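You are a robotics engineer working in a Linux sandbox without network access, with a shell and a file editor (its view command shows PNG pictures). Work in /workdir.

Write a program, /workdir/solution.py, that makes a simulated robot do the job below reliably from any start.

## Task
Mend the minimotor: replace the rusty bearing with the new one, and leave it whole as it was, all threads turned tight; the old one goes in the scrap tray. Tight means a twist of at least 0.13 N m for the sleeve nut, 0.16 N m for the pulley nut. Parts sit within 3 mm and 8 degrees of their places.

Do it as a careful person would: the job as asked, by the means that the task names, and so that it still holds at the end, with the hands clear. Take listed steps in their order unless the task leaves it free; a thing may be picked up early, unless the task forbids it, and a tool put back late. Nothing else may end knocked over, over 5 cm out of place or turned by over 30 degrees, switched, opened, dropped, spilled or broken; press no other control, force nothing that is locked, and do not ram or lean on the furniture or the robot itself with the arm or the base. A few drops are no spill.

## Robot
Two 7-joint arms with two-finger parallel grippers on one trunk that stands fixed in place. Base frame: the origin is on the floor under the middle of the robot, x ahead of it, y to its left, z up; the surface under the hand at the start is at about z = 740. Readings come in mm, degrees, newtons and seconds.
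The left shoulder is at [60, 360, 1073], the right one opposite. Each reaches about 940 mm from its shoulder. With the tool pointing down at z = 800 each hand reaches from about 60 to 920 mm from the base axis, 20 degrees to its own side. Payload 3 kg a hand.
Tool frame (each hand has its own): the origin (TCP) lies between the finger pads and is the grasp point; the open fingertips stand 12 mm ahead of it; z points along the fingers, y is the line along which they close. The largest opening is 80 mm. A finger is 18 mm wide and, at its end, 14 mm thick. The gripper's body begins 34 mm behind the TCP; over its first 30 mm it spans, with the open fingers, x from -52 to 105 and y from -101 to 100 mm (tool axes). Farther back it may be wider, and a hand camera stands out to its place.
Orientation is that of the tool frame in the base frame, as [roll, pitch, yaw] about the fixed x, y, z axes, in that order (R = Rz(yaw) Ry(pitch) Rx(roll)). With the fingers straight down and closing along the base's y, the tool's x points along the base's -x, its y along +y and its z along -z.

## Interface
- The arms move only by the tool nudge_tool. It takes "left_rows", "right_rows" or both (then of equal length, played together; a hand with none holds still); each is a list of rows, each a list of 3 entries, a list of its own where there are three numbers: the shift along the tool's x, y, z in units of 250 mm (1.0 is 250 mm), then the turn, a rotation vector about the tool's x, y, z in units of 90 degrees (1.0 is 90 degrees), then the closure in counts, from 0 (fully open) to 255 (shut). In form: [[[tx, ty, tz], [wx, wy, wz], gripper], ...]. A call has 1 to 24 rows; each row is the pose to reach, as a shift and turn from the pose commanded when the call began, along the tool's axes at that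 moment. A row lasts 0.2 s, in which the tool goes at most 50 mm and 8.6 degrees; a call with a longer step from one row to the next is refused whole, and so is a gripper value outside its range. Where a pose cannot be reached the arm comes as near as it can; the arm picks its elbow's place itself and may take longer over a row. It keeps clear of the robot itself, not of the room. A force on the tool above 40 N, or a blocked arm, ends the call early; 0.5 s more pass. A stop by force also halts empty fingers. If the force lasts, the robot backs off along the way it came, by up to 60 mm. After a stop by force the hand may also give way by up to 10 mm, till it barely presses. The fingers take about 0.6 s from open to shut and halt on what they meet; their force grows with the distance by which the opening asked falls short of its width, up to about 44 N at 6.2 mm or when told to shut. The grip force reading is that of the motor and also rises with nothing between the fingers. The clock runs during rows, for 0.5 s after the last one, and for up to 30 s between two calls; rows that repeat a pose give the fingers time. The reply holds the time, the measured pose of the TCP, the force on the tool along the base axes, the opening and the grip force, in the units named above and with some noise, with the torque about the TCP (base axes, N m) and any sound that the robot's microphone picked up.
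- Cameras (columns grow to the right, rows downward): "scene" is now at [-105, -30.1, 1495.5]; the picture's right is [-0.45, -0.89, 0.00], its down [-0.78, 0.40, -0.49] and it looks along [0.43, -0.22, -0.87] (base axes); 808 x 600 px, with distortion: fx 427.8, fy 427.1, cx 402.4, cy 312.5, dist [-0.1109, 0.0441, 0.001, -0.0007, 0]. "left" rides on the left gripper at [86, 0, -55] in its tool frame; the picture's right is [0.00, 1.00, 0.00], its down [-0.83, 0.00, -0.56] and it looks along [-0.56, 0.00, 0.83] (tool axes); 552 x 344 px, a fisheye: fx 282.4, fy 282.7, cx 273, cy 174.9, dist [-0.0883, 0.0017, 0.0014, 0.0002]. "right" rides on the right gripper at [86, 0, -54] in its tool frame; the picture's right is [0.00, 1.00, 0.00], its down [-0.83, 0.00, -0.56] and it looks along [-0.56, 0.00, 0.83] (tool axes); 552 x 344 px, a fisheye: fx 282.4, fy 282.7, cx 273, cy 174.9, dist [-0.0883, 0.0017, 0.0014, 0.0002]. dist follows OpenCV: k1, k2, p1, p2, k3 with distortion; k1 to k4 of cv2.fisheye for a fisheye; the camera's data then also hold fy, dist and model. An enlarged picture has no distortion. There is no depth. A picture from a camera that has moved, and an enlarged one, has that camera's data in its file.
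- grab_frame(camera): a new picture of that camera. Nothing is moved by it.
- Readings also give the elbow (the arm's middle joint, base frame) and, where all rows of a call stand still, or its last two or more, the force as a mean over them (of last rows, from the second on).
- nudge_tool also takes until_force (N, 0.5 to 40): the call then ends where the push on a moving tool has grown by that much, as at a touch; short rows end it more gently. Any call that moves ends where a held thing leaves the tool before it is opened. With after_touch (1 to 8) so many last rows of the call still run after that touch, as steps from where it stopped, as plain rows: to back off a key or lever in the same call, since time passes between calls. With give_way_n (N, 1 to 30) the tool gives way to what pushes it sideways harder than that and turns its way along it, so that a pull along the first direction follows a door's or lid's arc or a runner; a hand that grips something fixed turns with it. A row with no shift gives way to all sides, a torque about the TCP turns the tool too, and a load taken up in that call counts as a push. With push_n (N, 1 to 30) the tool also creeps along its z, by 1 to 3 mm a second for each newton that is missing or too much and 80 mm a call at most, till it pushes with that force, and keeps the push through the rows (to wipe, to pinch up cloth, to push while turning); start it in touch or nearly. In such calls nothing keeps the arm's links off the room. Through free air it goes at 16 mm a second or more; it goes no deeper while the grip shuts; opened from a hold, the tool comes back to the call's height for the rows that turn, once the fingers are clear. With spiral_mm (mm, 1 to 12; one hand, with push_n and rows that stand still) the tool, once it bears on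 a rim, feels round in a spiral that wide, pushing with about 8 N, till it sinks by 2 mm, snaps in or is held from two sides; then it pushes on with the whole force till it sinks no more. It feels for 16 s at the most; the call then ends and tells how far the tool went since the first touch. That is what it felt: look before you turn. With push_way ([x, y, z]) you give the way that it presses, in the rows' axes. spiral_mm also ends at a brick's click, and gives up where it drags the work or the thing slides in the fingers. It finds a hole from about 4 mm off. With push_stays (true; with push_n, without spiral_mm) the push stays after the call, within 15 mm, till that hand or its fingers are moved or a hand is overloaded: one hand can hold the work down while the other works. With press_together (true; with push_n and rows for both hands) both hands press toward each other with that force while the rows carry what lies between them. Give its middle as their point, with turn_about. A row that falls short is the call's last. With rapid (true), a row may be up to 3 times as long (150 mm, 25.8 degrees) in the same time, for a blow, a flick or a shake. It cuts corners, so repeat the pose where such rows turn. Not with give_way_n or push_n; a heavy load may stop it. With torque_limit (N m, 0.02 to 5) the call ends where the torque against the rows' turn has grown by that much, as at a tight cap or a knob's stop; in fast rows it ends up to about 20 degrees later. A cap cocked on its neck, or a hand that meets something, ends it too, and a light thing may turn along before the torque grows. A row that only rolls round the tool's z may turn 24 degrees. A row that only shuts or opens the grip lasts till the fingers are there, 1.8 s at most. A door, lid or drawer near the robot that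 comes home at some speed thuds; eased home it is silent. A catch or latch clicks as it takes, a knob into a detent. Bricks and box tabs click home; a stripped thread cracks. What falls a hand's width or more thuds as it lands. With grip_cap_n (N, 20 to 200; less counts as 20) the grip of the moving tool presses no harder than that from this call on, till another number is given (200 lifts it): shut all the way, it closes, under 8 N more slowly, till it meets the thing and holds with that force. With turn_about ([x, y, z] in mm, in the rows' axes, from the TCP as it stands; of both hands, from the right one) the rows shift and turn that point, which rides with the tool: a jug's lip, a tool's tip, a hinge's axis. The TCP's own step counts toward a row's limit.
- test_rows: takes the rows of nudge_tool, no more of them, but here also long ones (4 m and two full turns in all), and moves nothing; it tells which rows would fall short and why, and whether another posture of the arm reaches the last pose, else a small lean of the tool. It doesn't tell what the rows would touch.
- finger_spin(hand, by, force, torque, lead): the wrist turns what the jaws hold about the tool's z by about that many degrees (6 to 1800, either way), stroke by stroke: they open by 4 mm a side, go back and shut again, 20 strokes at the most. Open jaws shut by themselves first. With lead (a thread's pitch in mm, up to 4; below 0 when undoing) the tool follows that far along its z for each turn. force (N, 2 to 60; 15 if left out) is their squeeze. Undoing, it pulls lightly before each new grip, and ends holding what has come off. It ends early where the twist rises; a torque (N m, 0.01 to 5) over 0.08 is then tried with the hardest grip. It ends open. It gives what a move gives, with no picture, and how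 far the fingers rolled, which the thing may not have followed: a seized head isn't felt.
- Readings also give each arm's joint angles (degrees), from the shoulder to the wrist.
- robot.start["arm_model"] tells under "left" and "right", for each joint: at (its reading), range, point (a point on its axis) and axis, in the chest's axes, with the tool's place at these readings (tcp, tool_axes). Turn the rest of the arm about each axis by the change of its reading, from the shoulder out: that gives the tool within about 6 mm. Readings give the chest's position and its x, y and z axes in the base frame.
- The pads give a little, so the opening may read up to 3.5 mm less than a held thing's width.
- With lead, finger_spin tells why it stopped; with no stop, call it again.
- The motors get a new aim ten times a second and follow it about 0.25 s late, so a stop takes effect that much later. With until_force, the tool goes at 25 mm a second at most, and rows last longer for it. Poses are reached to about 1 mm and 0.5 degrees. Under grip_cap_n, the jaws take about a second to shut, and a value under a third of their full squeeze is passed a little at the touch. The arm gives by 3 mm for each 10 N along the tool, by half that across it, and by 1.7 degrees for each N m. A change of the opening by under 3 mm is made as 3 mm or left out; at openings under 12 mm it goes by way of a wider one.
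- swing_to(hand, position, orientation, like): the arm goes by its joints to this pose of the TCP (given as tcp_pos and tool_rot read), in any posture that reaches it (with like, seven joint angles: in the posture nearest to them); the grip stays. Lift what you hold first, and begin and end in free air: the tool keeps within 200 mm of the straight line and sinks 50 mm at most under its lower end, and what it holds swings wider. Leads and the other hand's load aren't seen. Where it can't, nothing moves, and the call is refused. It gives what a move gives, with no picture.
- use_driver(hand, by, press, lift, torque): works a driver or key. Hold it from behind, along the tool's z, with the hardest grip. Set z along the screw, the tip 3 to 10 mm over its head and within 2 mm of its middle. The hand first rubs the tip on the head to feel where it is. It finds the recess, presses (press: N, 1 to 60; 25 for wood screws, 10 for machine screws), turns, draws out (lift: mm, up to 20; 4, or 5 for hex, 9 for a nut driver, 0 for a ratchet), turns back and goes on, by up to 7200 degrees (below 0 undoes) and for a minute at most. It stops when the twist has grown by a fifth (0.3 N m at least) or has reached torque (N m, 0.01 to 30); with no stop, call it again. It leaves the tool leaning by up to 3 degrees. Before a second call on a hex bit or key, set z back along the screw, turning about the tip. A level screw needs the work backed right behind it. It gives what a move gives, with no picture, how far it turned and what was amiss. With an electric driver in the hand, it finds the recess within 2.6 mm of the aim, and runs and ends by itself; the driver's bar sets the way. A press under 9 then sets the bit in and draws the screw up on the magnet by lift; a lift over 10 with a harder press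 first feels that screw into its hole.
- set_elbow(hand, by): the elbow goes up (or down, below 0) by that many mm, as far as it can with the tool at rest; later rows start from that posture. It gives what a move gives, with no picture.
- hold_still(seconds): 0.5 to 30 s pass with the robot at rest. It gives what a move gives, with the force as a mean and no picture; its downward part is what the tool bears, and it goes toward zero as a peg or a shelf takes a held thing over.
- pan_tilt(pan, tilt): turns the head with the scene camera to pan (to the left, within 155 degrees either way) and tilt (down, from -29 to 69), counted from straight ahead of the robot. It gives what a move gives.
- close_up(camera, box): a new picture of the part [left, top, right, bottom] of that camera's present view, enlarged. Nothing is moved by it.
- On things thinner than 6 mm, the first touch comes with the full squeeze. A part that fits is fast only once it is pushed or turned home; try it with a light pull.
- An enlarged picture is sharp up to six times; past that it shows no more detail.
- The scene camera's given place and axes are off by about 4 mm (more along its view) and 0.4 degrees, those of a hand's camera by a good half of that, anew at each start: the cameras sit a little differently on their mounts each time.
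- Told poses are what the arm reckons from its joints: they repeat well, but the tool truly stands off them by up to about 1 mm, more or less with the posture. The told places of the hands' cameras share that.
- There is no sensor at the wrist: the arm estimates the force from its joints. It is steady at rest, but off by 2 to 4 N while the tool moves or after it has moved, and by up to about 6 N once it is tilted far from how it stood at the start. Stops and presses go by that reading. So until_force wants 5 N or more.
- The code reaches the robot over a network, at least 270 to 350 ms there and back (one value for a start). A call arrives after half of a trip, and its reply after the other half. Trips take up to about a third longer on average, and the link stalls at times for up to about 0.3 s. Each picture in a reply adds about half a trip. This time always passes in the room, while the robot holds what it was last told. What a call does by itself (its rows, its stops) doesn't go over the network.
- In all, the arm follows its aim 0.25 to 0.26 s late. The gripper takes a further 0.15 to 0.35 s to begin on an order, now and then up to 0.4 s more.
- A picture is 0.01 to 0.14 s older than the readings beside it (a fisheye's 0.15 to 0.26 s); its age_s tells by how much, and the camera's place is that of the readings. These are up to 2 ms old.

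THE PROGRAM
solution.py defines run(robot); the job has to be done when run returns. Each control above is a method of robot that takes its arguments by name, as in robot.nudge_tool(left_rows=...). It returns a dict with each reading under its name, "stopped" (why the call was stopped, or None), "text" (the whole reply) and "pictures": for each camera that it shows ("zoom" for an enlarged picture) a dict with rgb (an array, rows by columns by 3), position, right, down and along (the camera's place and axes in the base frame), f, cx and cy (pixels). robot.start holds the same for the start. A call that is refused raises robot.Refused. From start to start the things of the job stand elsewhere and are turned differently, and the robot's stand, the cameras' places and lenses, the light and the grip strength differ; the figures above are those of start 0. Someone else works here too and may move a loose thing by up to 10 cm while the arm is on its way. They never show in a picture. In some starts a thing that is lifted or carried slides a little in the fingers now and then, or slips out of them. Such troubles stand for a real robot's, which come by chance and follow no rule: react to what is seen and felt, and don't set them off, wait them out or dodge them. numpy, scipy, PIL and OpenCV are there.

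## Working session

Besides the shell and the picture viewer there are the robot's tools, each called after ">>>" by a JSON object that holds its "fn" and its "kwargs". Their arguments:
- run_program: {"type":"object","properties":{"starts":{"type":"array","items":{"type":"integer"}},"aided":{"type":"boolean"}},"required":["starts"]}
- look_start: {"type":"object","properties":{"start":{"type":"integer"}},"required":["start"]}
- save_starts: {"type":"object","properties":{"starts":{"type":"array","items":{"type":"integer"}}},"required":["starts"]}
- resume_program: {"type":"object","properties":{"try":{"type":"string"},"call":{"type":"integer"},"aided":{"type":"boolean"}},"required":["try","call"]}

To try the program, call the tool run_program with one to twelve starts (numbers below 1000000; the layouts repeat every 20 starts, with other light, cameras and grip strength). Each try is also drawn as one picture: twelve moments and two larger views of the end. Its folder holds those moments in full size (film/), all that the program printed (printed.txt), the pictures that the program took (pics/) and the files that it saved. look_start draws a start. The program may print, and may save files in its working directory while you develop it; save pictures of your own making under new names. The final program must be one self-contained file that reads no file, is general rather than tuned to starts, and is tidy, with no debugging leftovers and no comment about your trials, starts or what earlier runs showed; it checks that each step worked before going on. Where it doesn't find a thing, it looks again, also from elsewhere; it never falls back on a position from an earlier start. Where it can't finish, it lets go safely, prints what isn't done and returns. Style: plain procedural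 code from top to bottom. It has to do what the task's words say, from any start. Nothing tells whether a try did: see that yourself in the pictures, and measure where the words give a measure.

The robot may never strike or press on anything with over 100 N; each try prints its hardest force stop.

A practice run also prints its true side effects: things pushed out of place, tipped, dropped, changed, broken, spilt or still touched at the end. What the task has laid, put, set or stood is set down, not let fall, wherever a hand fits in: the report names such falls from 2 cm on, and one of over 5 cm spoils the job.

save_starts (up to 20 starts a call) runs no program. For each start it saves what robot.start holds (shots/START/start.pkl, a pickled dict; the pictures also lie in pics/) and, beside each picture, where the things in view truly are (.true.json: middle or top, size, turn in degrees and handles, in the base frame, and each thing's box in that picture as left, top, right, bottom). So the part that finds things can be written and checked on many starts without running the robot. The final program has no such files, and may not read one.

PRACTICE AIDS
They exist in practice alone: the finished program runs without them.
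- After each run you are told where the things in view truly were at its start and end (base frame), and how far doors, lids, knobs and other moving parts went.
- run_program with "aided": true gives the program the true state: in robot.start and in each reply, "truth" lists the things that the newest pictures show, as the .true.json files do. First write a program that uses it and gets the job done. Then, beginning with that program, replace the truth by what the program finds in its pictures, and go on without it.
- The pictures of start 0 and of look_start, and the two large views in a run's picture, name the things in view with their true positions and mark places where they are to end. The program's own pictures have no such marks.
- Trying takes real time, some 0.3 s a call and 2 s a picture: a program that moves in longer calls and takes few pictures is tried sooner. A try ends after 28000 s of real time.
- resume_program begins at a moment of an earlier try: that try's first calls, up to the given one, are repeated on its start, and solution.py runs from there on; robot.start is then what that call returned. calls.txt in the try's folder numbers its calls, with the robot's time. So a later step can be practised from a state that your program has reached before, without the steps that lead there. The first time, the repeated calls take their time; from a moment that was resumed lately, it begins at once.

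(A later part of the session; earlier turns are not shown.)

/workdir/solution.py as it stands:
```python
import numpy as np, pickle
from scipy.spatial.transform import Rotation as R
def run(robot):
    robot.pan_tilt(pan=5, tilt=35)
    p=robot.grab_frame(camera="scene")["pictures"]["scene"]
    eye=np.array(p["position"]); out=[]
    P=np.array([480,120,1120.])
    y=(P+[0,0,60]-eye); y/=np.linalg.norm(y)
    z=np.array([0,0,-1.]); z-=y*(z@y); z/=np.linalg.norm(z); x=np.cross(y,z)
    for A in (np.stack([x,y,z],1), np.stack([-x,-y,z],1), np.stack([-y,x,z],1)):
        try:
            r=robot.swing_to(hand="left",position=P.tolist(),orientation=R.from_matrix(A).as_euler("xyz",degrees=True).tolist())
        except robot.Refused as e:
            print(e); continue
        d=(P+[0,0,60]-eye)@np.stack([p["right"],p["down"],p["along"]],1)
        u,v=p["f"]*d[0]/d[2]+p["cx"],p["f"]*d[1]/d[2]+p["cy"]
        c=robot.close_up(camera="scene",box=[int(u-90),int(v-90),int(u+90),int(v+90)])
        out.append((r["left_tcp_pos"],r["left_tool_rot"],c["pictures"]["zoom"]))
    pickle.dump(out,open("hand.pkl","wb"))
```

```bash
cd /workdir; sed -n 800,1090p dev/main.py; cat dev/build.py; cat dev/hooks.py
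```

```text
def put(robot, job, part, place, mouth, refine, yaw=None):
    """Bring the held part over a place, measure it and the place, and lower it till it sits."""
    hand = job[part["hand"]]
    for _ in range(4):
        travel(robot, hand, pose_for(hand, at_height(place, mouth + 16), yaw))
        part["at"] = place
        measure_grip(robot, hand, part)
        place = refine(place)
        if seat(robot, hand, place, mouth, yaw):
            part["at"] = at_height(upright(*held_pose(hand)[:4]), place[2])
            return
        slide(robot, hand, raised(pose_of(hand), mouth + 5 - held_pose(hand)[2]), 5, until_force=15)
    raise Trouble(f"the {part['name']} doesn't go into its place")


def let_go(robot, hand, part):
    set_jaws(robot, hand, part["opening"])
    move(robot, hand, raised(pose_of(hand), 35), 12)


def check_place(robot, job, part):
    """See that a part stands where it was put."""
    found = sight(robot, job[part["hand"]], part, part["at"])
    if found is None or (on_motor(job, part) and apart(found, part["at"]) > 2.5):
        raise Dropped(f"the {part['name']} doesn't stand where it was put")
    part["at"] = at_height(found, part["at"][2])


def handle(robot, job, part, deliver):
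    """Take a part and deliver it; if it gets away, find it and begin again."""
    hand = job[part["hand"]]
    for _ in range(6):
        try:
            take(robot, job, part)
            if deliver is fit and abs(pose_of(hand)[4] - part["lean"]) > 5:
                park(robot, job, part)
                continue
            deliver(robot, job, part)
            return
        except Dropped as trouble:
            print(f"{trouble}; trying again")
            set_jaws(robot, hand, part["opening"])
            move(robot, hand, at_height(pose_of(hand), max(TRAVEL, hand["tcp"][2])), 15)
    raise Trouble(f"the {part['name']} got away again and again")


# ---------------------------------------------------------------- threads

def roll(robot, hand, moves, pitch=0.0, step=24, **options):
    """Turn the wrist by (angle, opening) moves; above 0 undoes, and shut jaws follow the pitch."""
    rows, angle, rise, jaws = [], 0.0, 0.0, hand["opening"]
    for by, opening in moves:
        count = int(np.ceil(abs(by) / step))
        for change in [0] * (opening != jaws) + [by / max(count, 1)] * count:
            angle += change
            rise += change * pitch / 360 * (opening == 0)
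            rows.append((np.array([0, 0, -rise]), np.array([0, 0, -angle]), opening))
        jaws = opening
    return play(robot, hand, rows, **options)["stopped"]


def strokes(robot, hand, part, count, way):
    """So many strokes, each with a turn back of the open hand; way 1 undoes, -1 does up."""
    stroke = [(way * part["stroke"], 0), (-way * part["stroke"], part["opening"])]
    in_a_call = 24 // (part["stroke"] // 12 + 2)
    for done in range(0, count, in_a_call):
        if roll(robot, hand, stroke * min(in_a_call, count - done), part["pitch"]):
            raise Trouble(f"the hand was stopped while turning the {part['name']}")


def strokes_for(part, length):
    return int(length / part["pitch"] * 360 / part["stroke"])


def unscrew(robot, job, part):
    """Turn a nut off its thread; ends holding it, a little lifted."""
    hand = job[part["hand"]]
    top = hand["motor"][2] + part["home"][2] + part["thread"]
    count = strokes_for(part, max(0, top - part["at"][2])) + 1
    if part["at"][2] < top - 0.5:
        roll(robot, hand, [(-part["stroke"], part["opening"])])
        strokes(robot, hand, part, count, 1)
        roll(robot, hand, [(part["stroke"], part["opening"])])
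    part["at"] = at_height(part["at"], top)
    for _ in range(8):
        pose = np.r_[part["at"][:2], top + part["hold"], pose_of(hand)[3], 0]
        move(robot, hand, pose, 3)
        shut_on(robot, hand, part)
        if not slide(robot, hand, raised(pose, 7), 1.5, until_force=6):
            return
        set_jaws(robot, hand, part["opening"])
        move(robot, hand, pose, 3)
        roll(robot, hand, [(-part["stroke"], part["opening"])])
        strokes(robot, hand, part, 360 // part["stroke"] + 1, 1)
        roll(robot, hand, [(part["stroke"], part["opening"])])
    raise Trouble(f"the {part['name']} doesn't come off its thread")


def screw_on(robot, job, part):
    """Run a nut that is held on its thread's start down, and turn it tight."""
    hand = job[part["hand"]]
    hand["holds"] = None
    yaw, count = pose_of(hand)[3], strokes_for(part, part["thread"]) - 1
    strokes(robot, hand, part, 1, -1)
    move(robot, hand, np.r_[part["at"][:2], part["at"][2] + part["hold"] - 0.5, yaw, 0], 3)
    strokes(robot, hand, part, count - 1, -1)
    part["at"] = at_height(part["at"], hand["motor"][2] + part["home"][2])
    pose = np.r_[raised(part["at"], part["hold"])[:3], yaw, 0]
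    to_go, signs = part["turn"] - count * part["stroke"], 0
    for _ in range(20):
        move(robot, hand, pose, 3)
        set_jaws(robot, hand, 0)
        if to_go > 0:
            roll(robot, hand, [(-min(to_go + 5, part["stroke"]), 0)], part["pitch"], 15)
            to_go -= part["stroke"]
        elif roll(robot, hand, [(-48, 0)], 0, 8, torque_limit=part["tight"] + 0.04):
            signs += 1
            roll(robot, hand, [(-12, 0)], 0, 4)
        else:
            signs = max(0, signs - 1)
        roll(robot, hand, [(yaw - pose_of(hand)[3], part["opening"])])
        if signs == 3:
            return
    raise Trouble(f"the {part['name']} doesn't get tight")


# ---------------------------------------------------------------- where parts go

def free_spot(robot, job, part):
    """A place on the board where the held part can be set down and then taken with the usual grip."""
    hand = job[part["hand"]]
    for y in (200, 250, 150, 300):
        for x in (-100, -50, 0, 50, 100):
            place = spot(job["board"], x, y * hand["side"])
            if np.abs(seen_from(job["tray"], place[:3])[:2]).max() < 100:
                continue
            pose = clear_pose(robot, job, part, [pose_for(hand, place, yaw) for yaw in yaws_near(pose_of(hand)[3])])
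            if pose is not None and clear_pose(robot, job, part, grip_poses(job, part, place, [part["lean"]])) is not None:
                return place
    raise Trouble(f"there is no free place for the {part['name']}")


def park(robot, job, part):
    """Stand a part at its place on the board."""
    hand, peg = job[part["hand"]], part.get("peg")
    place = spot(job["board"], *part["park"]) if "park" in part else free_spot(robot, job, part)
    yaw = pose_for(hand, place)[3] if "holes" in part or "marked" in part else pose_of(hand)[3]
    pose = clear_pose(robot, job, part, [pose_for(hand, place, y) for y in yaws_near(yaw)])
    if pose is None:
        raise Trouble(f"there is no room to set the {part['name']} down")
    put(robot, job, part, place, place[2] + (peg[1] if peg else 0),
        lambda guess: sight_pin(robot, hand, peg, guess, 4) if peg else guess, pose[3])
    let_go(robot, hand, part)
    check_place(robot, job, part)


def scrap(robot, job, part):
    """Set the rusty bearing down in the tray, a little tipped so that the hand misses the rim."""
    hand, tip = job[part["hand"]], -14
    for _ in range(5):
        tray = job["tray"]
        place = spot(tray, 0, 0, TRAY_FLOOR + 20 * np.sin(np.radians(-tip)))
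        pose = clear_pose(robot, job, part, [pose_for(hand, place, yaw, tip) for yaw in yaws_near(part["yaw"])])
        if pose is None:
            raise Trouble("there is no room for the hand at the tray")
        travel(robot, hand, raised(pose, 45))
        seen = find_tray(look_wide(robot, hand), tray, 220)
        job["tray"] = survey(robot)[1] if seen is None else seen
        if seen is not None and apart(seen, tray) < 8:
            break
    else:
        raise Trouble("the tray isn't to be made out")
    part["at"] = spot(tray, 0, 0, TRAY_FLOOR)
    measure_grip(robot, hand, part)
    pose = pose_for(hand, place, pose[3], tip)
    move(robot, hand, raised(pose, 10), 10)
    slide(robot, hand, raised(pose, -5), 2, until_force=6)
    if held_pose(hand)[2] > place[2] + 4:
        raise Trouble("the hand met something over the tray")
    let_go(robot, hand, part)
    check_place(robot, job, part)


def press_home(robot, hand):
    """Push the bearing along the shaft, harder each time, till it snaps in."""
    for force in (26, 31, 36):
        start = pose_of(hand)
        reply = play(robot, hand, rows_for(hand, line_to(start, raised(start, -23), 1)), until_force=force)
        if "snap" in reply["text"] or "click" in reply["text"]:
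            return
    raise Trouble("the new bearing doesn't snap home")


def fit(robot, job, part):
    """Put a part back in its place on the motor, and make it fast if it is a nut or the bearing."""
    hand, (x, y, z) = job[part["hand"]], part["home"]
    z += part.get("thread", 0)
    on_stud, shield_on = y != 0, z > 110

    def refine(guess):
        if shield_on:
            sight_motor(robot, hand, True)
        place = spot(hand["motor"], x, y, z)
        if on_stud:
            return at_height(sight_pin(robot, hand, (2.5, 16), spot(hand["motor"], x, y, 112), 1.5), place[2])
        return place

    keyed = "holes" in part or "marked" in part
    yaw = None if keyed else part["yaw"] + hand["motor"][3]
    place = spot(hand["motor"], x, y, z)
    travel(robot, hand, pose_for(hand, at_height(place, place[2] - z + (STUD_TOP if on_stud else SHAFT_TOP) + 16), yaw))
    measure_grip(robot, hand, part)
    put(robot, job, part, refine(place), hand["motor"][2] + part["mouth"], lambda guess: guess, yaw)
    if "pitch" in part:
        screw_on(robot, job, part)
    if "blue" in part:
        press_home(robot, hand)
    let_go(robot, hand, part)
    check_place(robot, job, part)


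# ---------------------------------------------------------------- the job

def get_ready(robot, job):
    job["board"], job["tray"] = survey(robot)
    stand_by(robot, job, job["left"])
    calibrate(robot, job["right"], job["board"])
    stand_by(robot, job, job["right"])
    calibrate(robot, job["left"], at_height(job["right"]["motor"], BOARD_TOP))
    job["board"] = job["left"]["motor"].copy()
    for part in job["parts"].values():
        part["at"] = None if "blue" in part else spot(job[part["hand"]]["motor"], *part["home"])


def look_inside(robot, job, name):
    """Change hands and measure the open motor from above."""
    hand = job[name]
    stand_by(robot, job, job["left" if name == "right" else "right"])
    travel(robot, hand, np.r_[hand["motor"][:2], TRAVEL - 20, 60 * hand["side"], LEAN])
    if not sight_motor(robot, hand, False):
        raise Trouble("the bearing and the studs aren't to be made out")


def plan(robot, job):
    """The job as (what, how) steps."""
    parts = job["parts"]
    outer = [part for part in parts.values() if "park" in part]
    steps = [("find the motor", lambda: get_ready(robot, job))]
    steps += [(f"take off the {p['name']}", lambda p=p: handle(robot, job, p, park)) for p in outer]
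    steps += [("look at the rusty bearing", lambda: look_inside(robot, job, "right")),
              ("scrap the rusty bearing", lambda: handle(robot, job, parts["rusty bearing"], scrap)),
              ("press on the new bearing", lambda: handle(robot, job, parts["new bearing"], fit)),
              ("look at the new bearing", lambda: look_inside(robot, job, "left"))]
    steps += [(f"put back the {p['name']}", lambda p=p: handle(robot, job, p, fit)) for p in reversed(outer)]
    return steps


def withdraw(robot, job):
    """Lower whatever is still held till it rests, let go, and take the hands away."""
    for hand in (job["left"], job["right"]):
        try:
            if hand["holds"]:
                part, hand["holds"] = hand["holds"], None
                slide(robot, hand, raised(pose_of(hand), BOARD_TOP - held_pose(hand)[2]), 4, until_force=6)
                set_jaws(robot, hand, part["opening"])
            elif hand["opening"] == 0:
                set_jaws(robot, hand, min(80, hand["width"] + 10))
            if "board" in job:
                stand_by(robot, job, hand)
        except (Trouble, robot.Refused) as trouble:
            print(f"The {hand['name']} hand stays where it is: {trouble}")


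def run(robot):
    job = dict(parts=make_parts(), left=make_hand(robot, "left", 1), right=make_hand(robot, "right", -1))
    steps = plan(robot, job)
    for done, (what, step) in enumerate(steps):
        try:
            step()
        except (Trouble, robot.Refused) as trouble:
            print(f"Stopped: {trouble}. Not done: {', '.join(what for what, _ in steps[done:])}.")
            break
    else:
        print("The minimotor has its new bearing and is whole again.")
    withdraw(robot, job)
# usage: build.py [RUN STEP] [stop=N] | final
import sys,base64,pickle
a=[x for x in sys.argv[1:] if '=' not in x]; kw=dict(x.split('=') for x in sys.argv[1:] if '=' in x)
src=open('/workdir/dev/main.py').read()
if a==['final']:
    open('/workdir/solution.py','w').write(src); sys.exit()
res=None
if a:
    raw=open(f'/workdir/runs/{a[0]}/state{int(a[1]):02d}.pkl','rb').read(); res=base64.b64encode(raw).decode()
    print('resume at call',pickle.loads(raw)[2])
extra=open(kw['extra']).read() if 'extra' in kw else ''
open('/workdir/solution.py','w').write(src+f"\n_RESUME={res!r}\n_STOP={kw.get('stop')}\n"+open('/workdir/dev/hooks.py').read()+extra)


# ================================================================ DEV HOOKS
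import sys as _sys, pickle as _pickle, base64 as _b64, time as _time, traceback as _tb, re as _re, os as _os
np.set_printoptions(precision=2, suppress=True, linewidth=220)
_D = dict(n=0, clock=0.0, pic=0, depth=0, truth=None)
_logf = open("log.txt", "w")


def _log(*a):
    print(f"{_D['n']:4d} {_D['clock']:6.1f} " + "  " * _D["depth"] + " ".join(str(x) for x in a), file=_logf, flush=True)


class _Robot:
    def __init__(self, robot):
        self._r = robot
        self.start, self.Refused = robot.start, robot.Refused

    def __getattr__(self, name):
        f = getattr(self._r, name)

        def call(**k):
            _D["n"] += 1
            try:
                r = f(**k)
            except self._r.Refused as e:
                _log("REFUSED", name, e)
                raise
            _D["clock"] = r.get("clock", _D["clock"]) or _D["clock"]
            if r.get("truth"):
                _D["truth"] = r["truth"]
            if name == "nudge_tool":
                h = "left" if "left_rows" in k else "right"
                opts = {a: (np.round(b, 2).tolist() if a == "push_way" else b) for a, b in k.items() if "rows" not in a}
                heard = _re.findall(r"heard[^\n]*", r["text"])
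                _log(f". {h[0]} {len(k[h + '_rows'])}r", opts or "", r[h + "_tcp_pos"], r[h + "_tool_rot"], "F", r[h + "_ft_force"],
                     "M", r[h + "_moment"], "w", r[h + "_width"], "g", r[h + "_grip_force"], "j7", r[h + "_joint angles"][6], "J", np.round(r[h + "_joint angles"]).astype(int).tolist(), "E", np.round(r[h + "_elbow"]).astype(int).tolist(),
                     ("STOP " + str(r["stopped"])[:200]) if r["stopped"] else "", heard or "")
                if "spiral_mm" in k or "short" in r["text"]:
                    _log("   text:", " | ".join(l for l in r["text"].split("\n") if not _re.match(r"(left|right|chest|clock|head)[_ :]", l))[:500])
            elif name == "test_rows":
                _log(". test", r["text"][:160].replace("\n", " "))
            return r
        return call


def _short(x):
    if isinstance(x, dict):
        return x.get("name", "")
    if isinstance(x, np.ndarray):
        return str(x) if x.size < 13 else ""
    if isinstance(x, (list, tuple)):
        return "(" + ",".join(_short(y) for y in x) + ")" if len(x) < 4 else ""
    if isinstance(x, float):
        return f"{x:.2f}"
    if isinstance(x, (int, str, bool)) or x is None:
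        return str(x)
    return ""


def _trace(name):
    if name not in globals():
        return
    f = globals()[name]

    def g(*a, **k):
        _log(">", name, *[s for s in map(_short, a) if s])
        _D["depth"] += 1
        try:
            r = f(*a, **k)
        except Exception as e:
            _D["depth"] -= 1
            _log("!", name, type(e).__name__, e)
            raise
        _D["depth"] -= 1
        if r is not None:
            _log("<", name, _short(r))
        return r
    globals()[name] = g


for _n in ("survey calibrate sight measure_grip search sight_motor sight_pin go_over take seat put check_place handle unscrew "
           "screw_on park scrap press_home fit clear_pose look_inside withdraw find_tray recover tighten").split():
    _trace(_n)

_match0 = match


def match(picture, edges, guesses, *a, **k):
    t = _time.process_time()
    pose, met = _match0(picture, edges, guesses, *a, **k)
    guess = guesses[len(guesses) // 2]
    _D["pic"] += 1
    who = _sys._getframe(1).f_code.co_name
    part = _sys._getframe(1).f_locals.get("part", {}).get("name")
    im = np.ascontiguousarray(picture["rgb"][..., ::-1]).copy()
    for u, v in project(picture, placed(edges, pose)[:, 0]):
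        if abs(u) < 5000 and abs(v) < 5000:
            cv2.circle(im, (int(u * 16), int(v * 16)), 16, (0, 255, 0), -1, cv2.LINE_AA, 4)
    cv2.putText(im, f"{who} {met:.2f}", (5, im.shape[0] - 8), 0, 0.7, (0, 255, 255), 2)
    cv2.imwrite(f"m{_D['pic']:03d}.jpg", im)
    keep = {a: b for a, b in picture.items() if a not in ("layers", "rgb")}
    keep["png"] = cv2.imencode(".jpg", picture["rgb"][..., ::-1], [cv2.IMWRITE_JPEG_QUALITY, 97])[1]
    _pickle.dump(dict(picture=keep, edges=edges, guess=guess, pose=pose, met=met, who=who, part=part), open(f"m{_D['pic']:03d}.pkl", "wb"))
    _log(f"match m{_D['pic']:03d} {who} met {met:.2f} pose", pose, "off", pose - guess, f"cpu {_time.process_time() - t:.1f}")
    if _D["truth"]:
        near = [x for x in _D["truth"] if "centre" in x and np.linalg.norm(np.array(x["centre"][:2]) - pose[:2]) < 10]
        _log("   truth", [(x["name"], x["centre"], x.get("yaw")) for x in near if "board" not in x["name"]])
    return pose, met


def _truth_line(robot, names=None):
    r = robot.grab_frame(camera="scene")
    return [(x["name"], x.get("centre"), x.get("yaw")) for x in r.get("truth") or [] if _re.search("nut|collar|pulley|shield|bearing$", x["name"])]


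_find0 = find_oblong


def find_oblong(*a):
    r = _find0(*a)
    _log("oblong", _short(r))
    return r


_plan0 = plan


def plan(robot, job):
    first = 0
    if _RESUME:
        first, state, _D["n"] = _pickle.loads(_b64.b64decode(_RESUME))
        for name in ("left", "right"):
            state[name]["mount"]["rgb"] = np.zeros(state[name]["mount"]["rgb"], np.uint8)
            job[name].update(state[name])
        for name, at in state["at"].items():
            job["parts"][name].update(at)
        job.update(state["rest"])

    def wrap(i, what, step):
        def g():
            if _STOP is not None and i >= _STOP:
                raise SystemExit
            state = {n: dict(job[n], mount=dict(job[n]["mount"], rgb=job[n]["mount"]["rgb"].shape)) for n in ("left", "right")}
            fresh = make_parts()
            state["at"] = {n: {k: v for k, v in p.items() if k == "at" or k not in fresh[n]} for n, p in job["parts"].items()}
            state["rest"] = {k: v for k, v in job.items() if k not in ("left", "right", "parts")}
            _pickle.dump((i, state, _D["n"]), open(f"state{i:02d}.pkl", "wb"))
            _log("=====", i, what)
            step()
            if i == 0:
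                _log("lens", job["left"]["lens"], job["right"]["lens"], "motor", job["left"]["motor"], job["right"]["motor"])
        return what, g
    return [wrap(i, w, s) for i, (w, s) in enumerate(_plan0(robot, job))][first:]


_run0, _print0 = run, print


def print(*a, **k):
    if "file" not in k:
        _log("PRINT", *a)
        a = [str(x)[:110] for x in a]
    _print0(*a, **k)


_hand0 = make_hand


def run(robot):
    r = _Robot(robot)
    if _RESUME:
        state = _pickle.loads(_b64.b64decode(_RESUME))[1]
        globals()["make_hand"] = lambda robot, name, side: {}
    try:
        _run0(r)
    except SystemExit:
        _log("dev stop")
    except Exception:
        _log(_tb.format_exc())
        _print0(_tb.format_exc()[-800:])
    _log("END")
    _print0("calls", _D["n"], "clock", _D["clock"])
```

```bash
cd /workdir; python3 dev/build.py; python3 -c "import ast;ast.parse(open('solution.py').read())"
```

```text
(no output)
```

>>> {"fn": "run_program", "kwargs": {"starts": [17,18,19,20,21,22,23,24]}}

```text
start 17: the program ran to its end; ended at 1109 s after 506 calls; force stops 0; side effects: none; picture: runs/028_start17/film.png
truly, at the start (base frame, mm): end shield middle [455.0, 95.0, 871.0], turned -90.0 degrees; drive pulley middle [455.0, 95.0, 911.0], turned -90.0 degrees; new bearing middle [364.0, -48.0, 763.0], turned -64.0 degrees; sleeve nut middle [455.0, 140.0, 885.0], turned -90.0 degrees; sleeve nut middle [455.0, 50.0, 885.0], turned -90.0 degrees; pulley nut middle [455.0, 95.0, 931.0], turned -90.0 degrees; rebuild scrap top [450.0, -160.0, 761.0], turned -90.0 degrees
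truly, at the end (base frame, mm): end shield middle [456.0, 93.0, 871.0], turned -90.0 degrees; drive pulley middle [456.0, 94.0, 911.0], turned -91.0 degrees; new bearing middle [456.0, 94.0, 871.0], turned 89.0 degrees; sleeve nut middle [456.0, 139.0, 885.0], turned -14.0 degrees; sleeve nut middle [456.0, 49.0, 885.0], turned -29.0 degrees; pulley nut middle [456.0, 94.0, 931.0], turned 152.0 degrees; rusty bearing middle [453.0, -157.0, 767.0], turned -91.0 degrees; rebuild scrap top [451.0, -160.0, 761.0], turned -90.0 degrees; scrap tray middle [451.0, -160.0, 768.0], turned -90.0 degrees; crumpled work shirt middle [678.0, 582.0, 786.0], its own corners (two of the hem, then the upper outer ends) [[636.0, 484.0, 742.0], [654.0, 515.0, 741.0], [718.0, 485.0, 771.0], [704.0, 486.0, 744.0]], the middle of its top edge [700.0, 640.0, 819.0], 13% lying open
the end shield slipped out; trying again
the new bearing slipped out; trying again
The minimotor has its new bearing and is whole again.
calls 506 clock 1109.3

start 18: the program ran to its end; ended at 1144 s after 533 calls; force stops 0; side effects: none; picture: runs/028_start18/film.png
truly, at the start (base frame, mm): end shield middle [505.0, -5.0, 871.0], turned -90.0 degrees; drive pulley middle [505.0, -5.0, 911.0], turned -90.0 degrees; new bearing middle [504.0, -167.0, 763.0], turned -168.0 degrees; sleeve nut middle [505.0, 40.0, 885.0], turned -90.0 degrees; sleeve nut middle [505.0, -50.0, 885.0], turned -90.0 degrees; pulley nut middle [505.0, -5.0, 931.0], turned -90.0 degrees; rebuild scrap top [500.0, -260.0, 761.0], turned -90.0 degrees; minimotor body middle [517.0, -5.0, 846.0], turned -90.0 degrees
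truly, at the end (base frame, mm): end shield middle [506.0, -4.0, 871.0], turned -92.0 degrees; shaft collar middle [506.0, -4.0, 893.0], turned -95.0 degrees; drive pulley middle [506.0, -4.0, 911.0], turned -91.0 degrees; new bearing middle [506.0, -4.0, 871.0], turned 12.0 degrees; sleeve nut middle [506.0, 41.0, 885.0], turned 8.0 degrees; sleeve nut middle [505.0, -49.0, 885.0], turned 6.0 degrees; pulley nut middle [506.0, -4.0, 931.0], turned 154.0 degrees; rusty bearing middle [500.0, -252.0, 767.0], turned -91.0 degrees; rebuild scrap top [501.0, -260.0, 761.0], turned -90.0 degrees; scrap tray middle [501.0, -260.0, 768.0], turned -90.0 degrees
The minimotor has its new bearing and is whole again.
calls 533 clock 1143.4

start 19: the program ran to its end; ended at 293 s after 156 calls; force stops 1, the hardest at 40 N; side effects: none; picture: runs/028_start19/film.png
truly, at the start (base frame, mm): end shield middle [455.0, -5.0, 871.0], turned -90.0 degrees; drive pulley middle [455.0, -5.0, 911.0], turned -90.0 degrees; new bearing middle [335.0, -192.0, 763.0], turned 120.0 degrees; sleeve nut middle [455.0, 40.0, 885.0], turned -90.0 degrees; sleeve nut middle [455.0, -50.0, 885.0], turned -90.0 degrees; pulley nut middle [455.0, -5.0, 931.0], turned -90.0 degrees; rebuild scrap top [476.0, -144.0, 761.0], turned -179.0 degrees; minimotor leaflet middle [703.0, -164.0, 873.0], turned -91.0 degrees; minimotor body middle [467.0, -5.0, 846.0], turned -90.0 degrees; bearing kit board middle [445.0, -5.0, 763.0], turned -90.0 degrees
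truly, at the end (base frame, mm): end shield middle [455.0, -4.0, 871.0], turned -90.0 degrees; shaft collar middle [466.0, 131.0, 763.0], turned -91.0 degrees; drive pulley middle [434.0, 274.0, 769.0], turned -90.0 degrees; new bearing middle [380.0, -264.0, 763.0], turned 119.0 degrees; sleeve nut middle [455.0, 41.0, 885.0], turned -90.0 degrees; sleeve nut middle [455.0, -49.0, 885.0], turned -90.0 degrees; pulley nut middle [358.0, 235.0, 764.0], turned 138.0 degrees; rebuild scrap top [476.0, -144.0, 761.0], turned -179.0 degrees; scrap tray middle [476.0, -144.0, 768.0], turned -179.0 degrees; minimotor leaflet middle [703.0, -164.0, 873.0], turned -91.0 degrees; crumpled work shirt middle [679.0, 482.0, 786.0], its own corners (two of the hem, then the upper outer ends) [[636.0, 383.0, 742.0], [655.0, 415.0, 741.0], [719.0, 385.0, 771.0], [705.0, 386.0, 744.0]], the middle of its top edge [700.0, 540.0, 819.0], 13% lying open
the pulley slipped out; trying again
the collar slipped out; trying again
Stopped: the left hand doesn't reach [ 356. -191.  987.]. Not done: take off the collar, take off the left sle
calls 156 clock 292.6

start 20: the program ran to its end; ended at 1093 s after 489 calls; force stops 0; side effects: none; picture: runs/028_start20/film.png
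truly, at the start (base frame, mm): end shield middle [455.0, -5.0, 871.0], turned -90.0 degrees; drive pulley middle [455.0, -5.0, 911.0], turned -90.0 degrees; new bearing middle [338.0, -190.0, 763.0], turned 171.0 degrees; sleeve nut middle [455.0, 40.0, 885.0], turned -90.0 degrees; sleeve nut middle [455.0, -50.0, 885.0], turned -90.0 degrees; pulley nut middle [455.0, -5.0, 931.0], turned -90.0 degrees; rebuild scrap top [450.0, -260.0, 761.0], turned -90.0 degrees
truly, at the end (base frame, mm): end shield middle [455.0, -4.0, 871.0], turned -89.0 degrees; drive pulley middle [455.0, -3.0, 911.0], turned -89.0 degrees; new bearing middle [455.0, -4.0, 871.0], turned 95.0 degrees; sleeve nut middle [455.0, 41.0, 885.0], turned 0.0 degrees; sleeve nut middle [455.0, -49.0, 885.0], turned 6.0 degrees; pulley nut middle [455.0, -4.0, 931.0], turned 135.0 degrees; rusty bearing middle [450.0, -259.0, 767.0], turned -92.0 degrees; rebuild scrap top [450.0, -259.0, 761.0], turned -90.0 degrees; scrap tray middle [450.0, -259.0, 768.0], turned -90.0 degrees; crumpled work shirt middle [679.0, 482.0, 786.0], its own corners (two of the hem, then the upper outer ends) [[636.0, 384.0, 742.0], [654.0, 415.0, 741.0], [718.0, 385.0, 771.0], [704.0, 386.0, 744.0]], the middle of its top edge [700.0, 540.0, 819.0], 13% lying open; minimotor leaflet middle [742.0, -200.0, 873.0], turned -96.0 degrees
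The minimotor has its new bearing and is whole again.
calls 489 clock 1093.2

start 21: the program ran to its end; ended at 1052 s after 492 calls; force stops 2, the hardest at 40 N; side effects: none; picture: runs/028_start21/film.png
truly, at the start (base frame, mm): end shield middle [505.0, 45.0, 871.0], turned -90.0 degrees; drive pulley middle [505.0, 45.0, 911.0], turned -90.0 degrees; new bearing middle [430.0, -131.0, 763.0], turned 150.0 degrees; sleeve nut middle [505.0, 90.0, 885.0], turned -90.0 degrees; sleeve nut middle [505.0, 0.0, 885.0], turned -90.0 degrees; pulley nut middle [505.0, 45.0, 931.0], turned -90.0 degrees; rebuild scrap top [538.0, -117.0, 761.0], turned -175.0 degrees; scrap tray middle [538.0, -117.0, 768.0], turned -175.0 degrees; minimotor leaflet middle [799.0, -124.0, 873.0], turned -85.0 degrees; minimotor body middle [517.0, 45.0, 846.0], turned -90.0 degrees; crumpled work shirt middle [729.0, 532.0, 786.0], its own corners (two of the hem, then the upper outer ends) [[686.0, 434.0, 742.0], [704.0, 465.0, 741.0], [768.0, 435.0, 771.0], [754.0, 436.0, 744.0]], the middle of its top edge [750.0, 590.0, 819.0], 13% lying open
truly, at the end (base frame, mm): end shield middle [505.0, 44.0, 871.0], turned -89.0 degrees; drive pulley middle [505.0, 44.0, 911.0], turned -89.0 degrees; sleeve nut middle [505.0, 89.0, 885.0], turned 7.0 degrees; sleeve nut middle [506.0, -1.0, 885.0], turned 0.0 degrees; pulley nut middle [400.0, 247.0, 764.0], turned 167.0 degrees; rusty bearing middle [544.0, -115.0, 767.0], turned -61.0 degrees; rebuild scrap top [538.0, -117.0, 761.0], turned -175.0 degrees; scrap tray middle [538.0, -117.0, 768.0], turned -175.0 degrees
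the pulley nut slipped out; trying again
the fingers met something at the pulley nut; trying again
the fingers met something at the pulley nut; trying again
the fingers met something at the pulley nut; trying again
the fingers met something at the pulley nut; trying again
the fingers met something at the pulley nut; trying again
Stopped: the pulley nut got away again and again. Not done: put back the pulley nut.
calls 492 clock 1051.5

start 22: the program ran to its end; ended at 1066 s after 494 calls; force stops 0; side effects: none; picture: runs/028_start22/film.png
truly, at the start (base frame, mm): end shield middle [505.0, -5.0, 871.0], turned -90.0 degrees; drive pulley middle [505.0, -5.0, 911.0], turned -90.0 degrees; new bearing middle [416.0, -241.0, 763.0], turned 54.0 degrees; sleeve nut middle [505.0, 40.0, 885.0], turned -90.0 degrees; sleeve nut middle [505.0, -50.0, 885.0], turned -90.0 degrees; pulley nut middle [505.0, -5.0, 931.0], turned -90.0 degrees; rebuild scrap top [526.0, -187.0, 761.0], turned -178.0 degrees; minimotor body middle [517.0, -5.0, 846.0], turned -90.0 degrees; minimotor leaflet middle [765.0, -208.0, 873.0], turned -91.0 degrees; scrap tray middle [526.0, -187.0, 768.0], turned -178.0 degrees; bearing kit board middle [495.0, -5.0, 763.0], turned -90.0 degrees
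truly, at the end (base frame, mm): end shield middle [505.0, -6.0, 871.0], turned -90.0 degrees; drive pulley middle [505.0, -6.0, 911.0], turned -91.0 degrees; new bearing middle [505.0, -6.0, 871.0], turned 39.0 degrees; sleeve nut middle [505.0, 39.0, 885.0], turned -6.0 degrees; sleeve nut middle [505.0, -51.0, 885.0], turned 4.0 degrees; pulley nut middle [505.0, -6.0, 931.0], turned 135.0 degrees; rusty bearing middle [522.0, -186.0, 767.0], turned -61.0 degrees; rebuild scrap top [526.0, -187.0, 761.0], turned -178.0 degrees; scrap tray middle [526.0, -187.0, 768.0], turned -178.0 degrees
the pulley slipped out; trying again
The minimotor has its new bearing and is whole again.
calls 494 clock 1065.4

start 23: the program ran to its end; ended at 1089 s after 485 calls; force stops 0; side effects: none; picture: runs/028_start23/film.png
truly, at the start (base frame, mm): end shield middle [455.0, 95.0, 871.0], turned -90.0 degrees; drive pulley middle [455.0, 95.0, 911.0], turned -90.0 degrees; new bearing middle [331.0, -99.0, 763.0], turned 125.0 degrees; sleeve nut middle [455.0, 140.0, 885.0], turned -90.0 degrees; sleeve nut middle [455.0, 50.0, 885.0], turned -90.0 degrees; pulley nut middle [455.0, 95.0, 931.0], turned -90.0 degrees; rebuild scrap top [448.0, -103.0, 761.0], turned -1.0 degrees; minimotor body middle [467.0, 95.0, 846.0], turned -90.0 degrees; bearing kit board middle [445.0, 95.0, 763.0], turned -90.0 degrees; scrap tray middle [448.0, -103.0, 768.0], turned -1.0 degrees
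truly, at the end (base frame, mm): end shield middle [455.0, 94.0, 871.0], turned -89.0 degrees; drive pulley middle [455.0, 94.0, 911.0], turned -90.0 degrees; new bearing middle [455.0, 94.0, 871.0], turned 126.0 degrees; sleeve nut middle [455.0, 139.0, 885.0], turned -8.0 degrees; sleeve nut middle [456.0, 49.0, 885.0], turned -17.0 degrees; pulley nut middle [455.0, 94.0, 931.0], turned 135.0 degrees; rusty bearing middle [445.0, -101.0, 767.0], turned -61.0 degrees; rebuild scrap top [448.0, -103.0, 761.0], turned -1.0 degrees; scrap tray middle [448.0, -103.0, 768.0], turned -1.0 degrees; crumpled work shirt middle [679.0, 582.0, 786.0], its own corners (two of the hem, then the upper outer ends) [[636.0, 483.0, 742.0], [655.0, 515.0, 741.0], [719.0, 485.0, 771.0], [705.0, 486.0, 744.0]], the middle of its top edge [700.0, 640.0, 819.0], 13% lying open
The minimotor has its new bearing and is whole again.
calls 485 clock 1088.4

start 24: the program ran to its end; ended at 1103 s after 494 calls; force stops 1, the hardest at 40 N; side effects: none; picture: runs/028_start24/film.png
truly, at the start (base frame, mm): end shield middle [455.0, 195.0, 871.0], turned -90.0 degrees; drive pulley middle [455.0, 195.0, 911.0], turned -90.0 degrees; new bearing middle [498.0, 68.0, 763.0], turned -71.0 degrees; sleeve nut middle [455.0, 240.0, 885.0], turned -90.0 degrees; sleeve nut middle [455.0, 150.0, 885.0], turned -90.0 degrees; pulley nut middle [455.0, 195.0, 931.0], turned -90.0 degrees; rebuild scrap top [450.0, -60.0, 761.0], turned -90.0 degrees; minimotor body middle [467.0, 195.0, 846.0], turned -90.0 degrees
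truly, at the end (base frame, mm): end shield middle [456.0, 196.0, 871.0], turned -91.0 degrees; drive pulley middle [456.0, 196.0, 911.0], turned -90.0 degrees; new bearing middle [456.0, 196.0, 871.0], turned 39.0 degrees; sleeve nut middle [456.0, 241.0, 885.0], turned 4.0 degrees; sleeve nut middle [455.0, 151.0, 885.0], turned 3.0 degrees; pulley nut middle [456.0, 196.0, 931.0], turned 160.0 degrees; rusty bearing middle [448.0, -54.0, 767.0], turned -90.0 degrees; rebuild scrap top [451.0, -60.0, 761.0], turned -90.0 degrees; scrap tray middle [451.0, -60.0, 768.0], turned -90.0 degrees; crumpled work shirt middle [679.0, 682.0, 786.0], its own corners (two of the hem, then the upper outer ends) [[636.0, 583.0, 742.0], [655.0, 615.0, 741.0], [719.0, 585.0, 771.0], [705.0, 586.0, 744.0]], the middle of its top edge [700.0, 740.0, 819.0], 13% lying open
The minimotor has its new bearing and is whole again.
calls 494 clock 1102.4
```

```bash
cd /workdir; cat dev/lg.py; for s in 17 23 20; do echo == $s; grep -n "screw_on\|torque_limit" runs/028_start$s/log.txt | sed -E 's/ J \[.*E \[[^]]*\]//' | cut -c1-230 | awk '{print}' | sed -E 's/\{.torque_limit.: ([0-9.]{4})[0-9]*\}/TL/' | cut -c1-200; done | head -70
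```

```text
# usage: lg.py RUN [from_call [to_call]] [level]  level 0: steps/matches/stops, 1: + calls, 2: all
import sys,re
a=sys.argv[1:]; run=a[0]; lo=int(a[1]) if len(a)>1 else 0; hi=int(a[2]) if len(a)>2 else 99999; lv=int(a[3]) if len(a)>3 else 0
for l in open(f'/workdir/runs/{run}/log.txt'):
    m=re.match(r'\s*(\d+)\s+([\d.]+) (.*)',l)
    if not m: print(l.rstrip()); continue
    n,t,s=int(m[1]),m[2],m[3].strip()
    if not lo<=n<=hi: continue
    if s.startswith('truth') and lv<2: continue
    if 'calibrate met' in s and lv<2: continue
    if s[0] in '<>' and (lv<1 or s[0]=='<' or re.match(r'> (sight|measure|seat|go_over|clear|handle|check)',s)) and lv<2: continue
    if s.startswith('. ') and lv<1 and 'STOP' not in s and 'heard' not in s: continue
    if s.startswith('. test every'): continue
    s=re.sub(r'stopped in row (\d+) \(\w+ hand\): ',r'r\1 ',s)
    s=s.replace('the force on the tool changed by as much as was asked','touch')
    s=re.sub(r'; the commanded pose.*','',s)
    if lv<2:
        s=re.sub(r" j7 [-\d.]+( J \[[^]]*\] E \[[^]]*\])?",'',s); s=re.sub(r"M \[[^,]*,[^,]*, ",'M [',s); s=s.replace("'until_force'",'uf').replace(', ',' ')
        s=re.sub(r', .push_way[^}]*','',s); s=re.sub(r' cpu [\d.]+','',s); s=s.replace('match ','')
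    s=re.sub(r'\s+',' ',s).replace('[ ','[').replace(' ]',']')
    print(n,t,s[:260])
== 17
549: 319  688.0     > screw_on right sleeve nut
570: 340  769.1       . l 6r TL [456.6, 48.6, 904.6] [180.0, 0.0, 135.2] F [0.5, -1.2, 0.8] M [-0.14, -0.09, -0.07] w 18.5 g 45.8 j7 -0.1 STOP stopped in row 4 (left hand): the torque grew by the amou
575: 345  776.3       . l 6r TL [457.3, 48.3, 904.4] [-180.0, 0.0, 148.4] F [1.1, -0.5, 0.9] M [0.12, -0.04, -0.07] w 18.9 g 46.1 j7 12.6 STOP stopped in row 2 (left hand): the torque grew by the amou
580: 350  783.1       . l 6r TL [456.2, 48.8, 904.5] [180.0, 0.0, 135.5] F [0.0, -2.4, 0.8] M [0.14, 0.17, -0.04] w 18.5 g 46.1 j7 -0.2 STOP stopped in row 4 (left hand): the torque grew by the amount
627: 374  818.5     > screw_on left sleeve nut
648: 395  902.0       . l 6r TL [457.4, 138.6, 904.3] [-179.9, -0.2, 149.7] F [-0.1, 0.1, 0.5] M [0.11, -0.27, -0.04] w 18.7 g 45.4 j7 -1.0 STOP stopped in row 2 (left hand): the torque grew by the am
653: 400  908.8       . l 6r TL [457.5, 138.5, 904.4] [-180.0, -0.1, 148.9] F [1.3, -0.4, 0.7] M [0.09, -0.01, -0.06] w 18.5 g 45.7 j7 -1.6 STOP stopped in row 2 (left hand): the torque grew by the am
658: 405  915.4       . l 6r TL [457.4, 138.5, 904.4] [-180.0, -0.2, 147.1] F [1.4, 0.0, 1.0] M [-0.13, -0.16, 0.16] w 18.7 g 45.9 j7 -3.4 STOP stopped in row 2 (left hand): the torque grew by the amo
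787: 473 1023.1     > screw_on pulley nut
803: 489 1085.3       . l 6r {'torque_limit': 0.2} [455.9, 93.8, 937.1] [-180.0, 0.0, -158.4] F [-0.1, 0.3, 1.2] M [0.0, -0.14, 0.08] w 26.5 g 45.7 j7 55.5 STOP stopped in row 3 (left hand): the torqu
808: 494 1092.0       . l 6r {'torque_limit': 0.2} [456.3, 93.7, 937.9] [179.9, 0.0, -152.9] F [0.3, 0.6, 1.6] M [-0.12, -0.09, -0.19] w 26.9 g 45.8 j7 61.0 STOP stopped in row 2 (left hand): the torq
813: 499 1098.5       . l 6r {'torque_limit': 0.2} [455.7, 93.5, 937.6] [-180.0, -0.1, -152.1] F [-1.4, -0.7, -0.2] M [0.02, -0.22, -0.15] w 26.9 g 46.0 j7 61.7 STOP stopped in row 2 (left hand): the 
== 23
509: 297  654.6     > screw_on right sleeve nut
530: 318  736.2       . l 6r TL [456.6, 49.0, 904.6] [-180.0, 0.2, 148.3] F [0.7, -1.1, -0.3] M [0.68, -0.11, -0.34] w 18.7 g 43.2 j7 10.8 STOP stopped in row 2 (left hand): the torque grew by the amo
535: 323  743.3       . l 6r TL [457.0, 48.8, 904.5] [-180.0, 0.1, 149.1] F [1.4, 0.4, 0.8] M [0.15, -0.05, -0.32] w 18.7 g 42.8 j7 11.5 STOP stopped in row 2 (left hand): the torque grew by the amoun
540: 328  751.4       . l 6r TL [456.4, 48.7, 904.4] [-180.0, 0.0, 114.6] F [1.0, 0.3, -0.6] M [0.12, 0.03, -0.37] w 18.7 g 42.5 j7 -22.3 STOP stopped in row 6 (left hand): the torque grew by the amou
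587: 352  786.6     > screw_on left sleeve nut
608: 373  870.3       . l 6r TL [455.7, 139.0, 904.2] [-180.0, -0.1, 150.1] F [1.3, 0.0, -0.2] M [0.0, 0.23, -0.33] w 18.7 g 42.9 j7 -0.4 STOP stopped in row 2 (left hand): the torque grew by the amou
613: 378  877.3       . l 6r TL [455.4, 139.1, 904.3] [-180.0, -0.1, 148.8] F [0.1, -0.2, 0.2] M [0.32, 0.09, -0.42] w 18.7 g 42.8 j7 -1.8 STOP stopped in row 2 (left hand): the torque grew by the amo
618: 383  884.4       . l 6r TL [455.8, 138.8, 904.2] [-180.0, -0.1, 149.6] F [0.4, 1.5, 0.6] M [0.08, 0.06, -0.25] w 18.7 g 43.5 j7 -0.9 STOP stopped in row 2 (left hand): the torque grew by the amou
749: 452 1000.6     > screw_on pulley nut
765: 468 1064.1       . l 6r {'torque_limit': 0.2} [456.0, 94.6, 937.6] [179.9, -0.2, -153.2] F [0.8, -0.5, 1.6] M [0.18, 0.02, -0.17] w 26.6 g 42.8 j7 60.4 STOP stopped in row 2 (left hand): the torq
770: 473 1070.9       . l 6r {'torque_limit': 0.2} [456.1, 94.7, 937.6] [-180.0, -0.2, -150.1] F [0.4, -1.7, 1.0] M [0.32, 0.01, -0.34] w 26.6 g 42.7 j7 63.4 STOP stopped in row 2 (left hand): the tor
775: 478 1077.6       . l 6r {'torque_limit': 0.2} [455.6, 94.4, 938.0] [-180.0, 0.1, -150.0] F [0.4, -0.9, -0.3] M [0.35, 0.02, -0.17] w 26.6 g 43.5 j7 63.8 STOP stopped in row 2 (left hand): the tor
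== 20
517: 302  668.8     > screw_on right sleeve nut
538: 323  750.1       . l 6r TL [455.1, -49.1, 904.2] [-180.0, -0.1, 140.9] F [-1.4, 1.1, 0.4] M [-0.08, -0.09, -0.14] w 18.6 g 42.6 j7 12.1 STOP stopped in row 3 (left hand): the torque grew by the a
543: 328  757.2       . l 6r TL [455.2, -49.2, 904.1] [180.0, -0.2, 137.0] F [-0.6, -0.4, 0.8] M [0.09, -0.12, -0.07] w 18.6 g 42.8 j7 8.4 STOP stopped in row 3 (left hand): the torque grew by the amo
548: 333  764.2       . l 6r TL [455.2, -49.2, 904.3] [180.0, -0.2, 147.3] F [0.2, 0.0, 1.3] M [-0.04, 0.03, -0.33] w 18.6 g 43.3 j7 18.2 STOP stopped in row 2 (left hand): the torque grew by the amou
595: 357  800.0     > screw_on left sleeve nut
616: 378  881.5       . l 6r TL [454.9, 41.0, 904.7] [-180.0, 0.0, 137.2] F [1.1, 0.2, 1.6] M [-0.07, 0.09, -0.14] w 18.6 g 43.0 j7 -0.5 STOP stopped in row 3 (left hand): the torque grew by the amoun
621: 383  888.6       . l 6r TL [454.9, 41.0, 904.8] [-180.0, 0.0, 147.5] F [1.9, 1.0, -1.6] M [-0.07, 0.1, -0.1] w 18.6 g 42.6 j7 9.6 STOP stopped in row 2 (left hand): the torque grew by the amount 
626: 388  895.3       . l 6r TL [455.0, 40.9, 904.8] [-180.0, -0.1, 140.6] F [2.1, 0.5, 0.2] M [0.02, 0.14, -0.16] w 18.6 g 42.5 j7 2.9 STOP stopped in row 3 (left hand): the torque grew by the amount
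755: 456 1005.3     > screw_on pulley nut
771: 472 1068.3       . l 6r {'torque_limit': 0.2} [455.4, -3.8, 937.6] [-180.0, -0.1, -150.3] F [-0.6, 0.3, 1.5] M [-0.12, 0.02, -0.03] w 26.7 g 42.9 j7 77.7 STOP stopped in row 2 (left hand): the to
776: 477 1075.1       . l 6r {'torque_limit': 0.2} [455.3, -3.7, 938.0] [-180.0, -0.1, -150.5] F [0.8, -0.2, 0.2] M [0.1, 0.08, -0.02] w 26.7 g 43.1 j7 77.4 STOP stopped in row 2 (left hand): the torq
781: 482 1082.1       . l 6r {'torque_limit': 0.2} [455.3, -4.0, 938.2] [-180.0, -0.1, -150.3] F [-0.8, -0.4, 0.4] M [0.01, 0.05, -0.06] w 26.7 g 42.7 j7 77.4 STOP stopped in row 2 (left hand): the to
```

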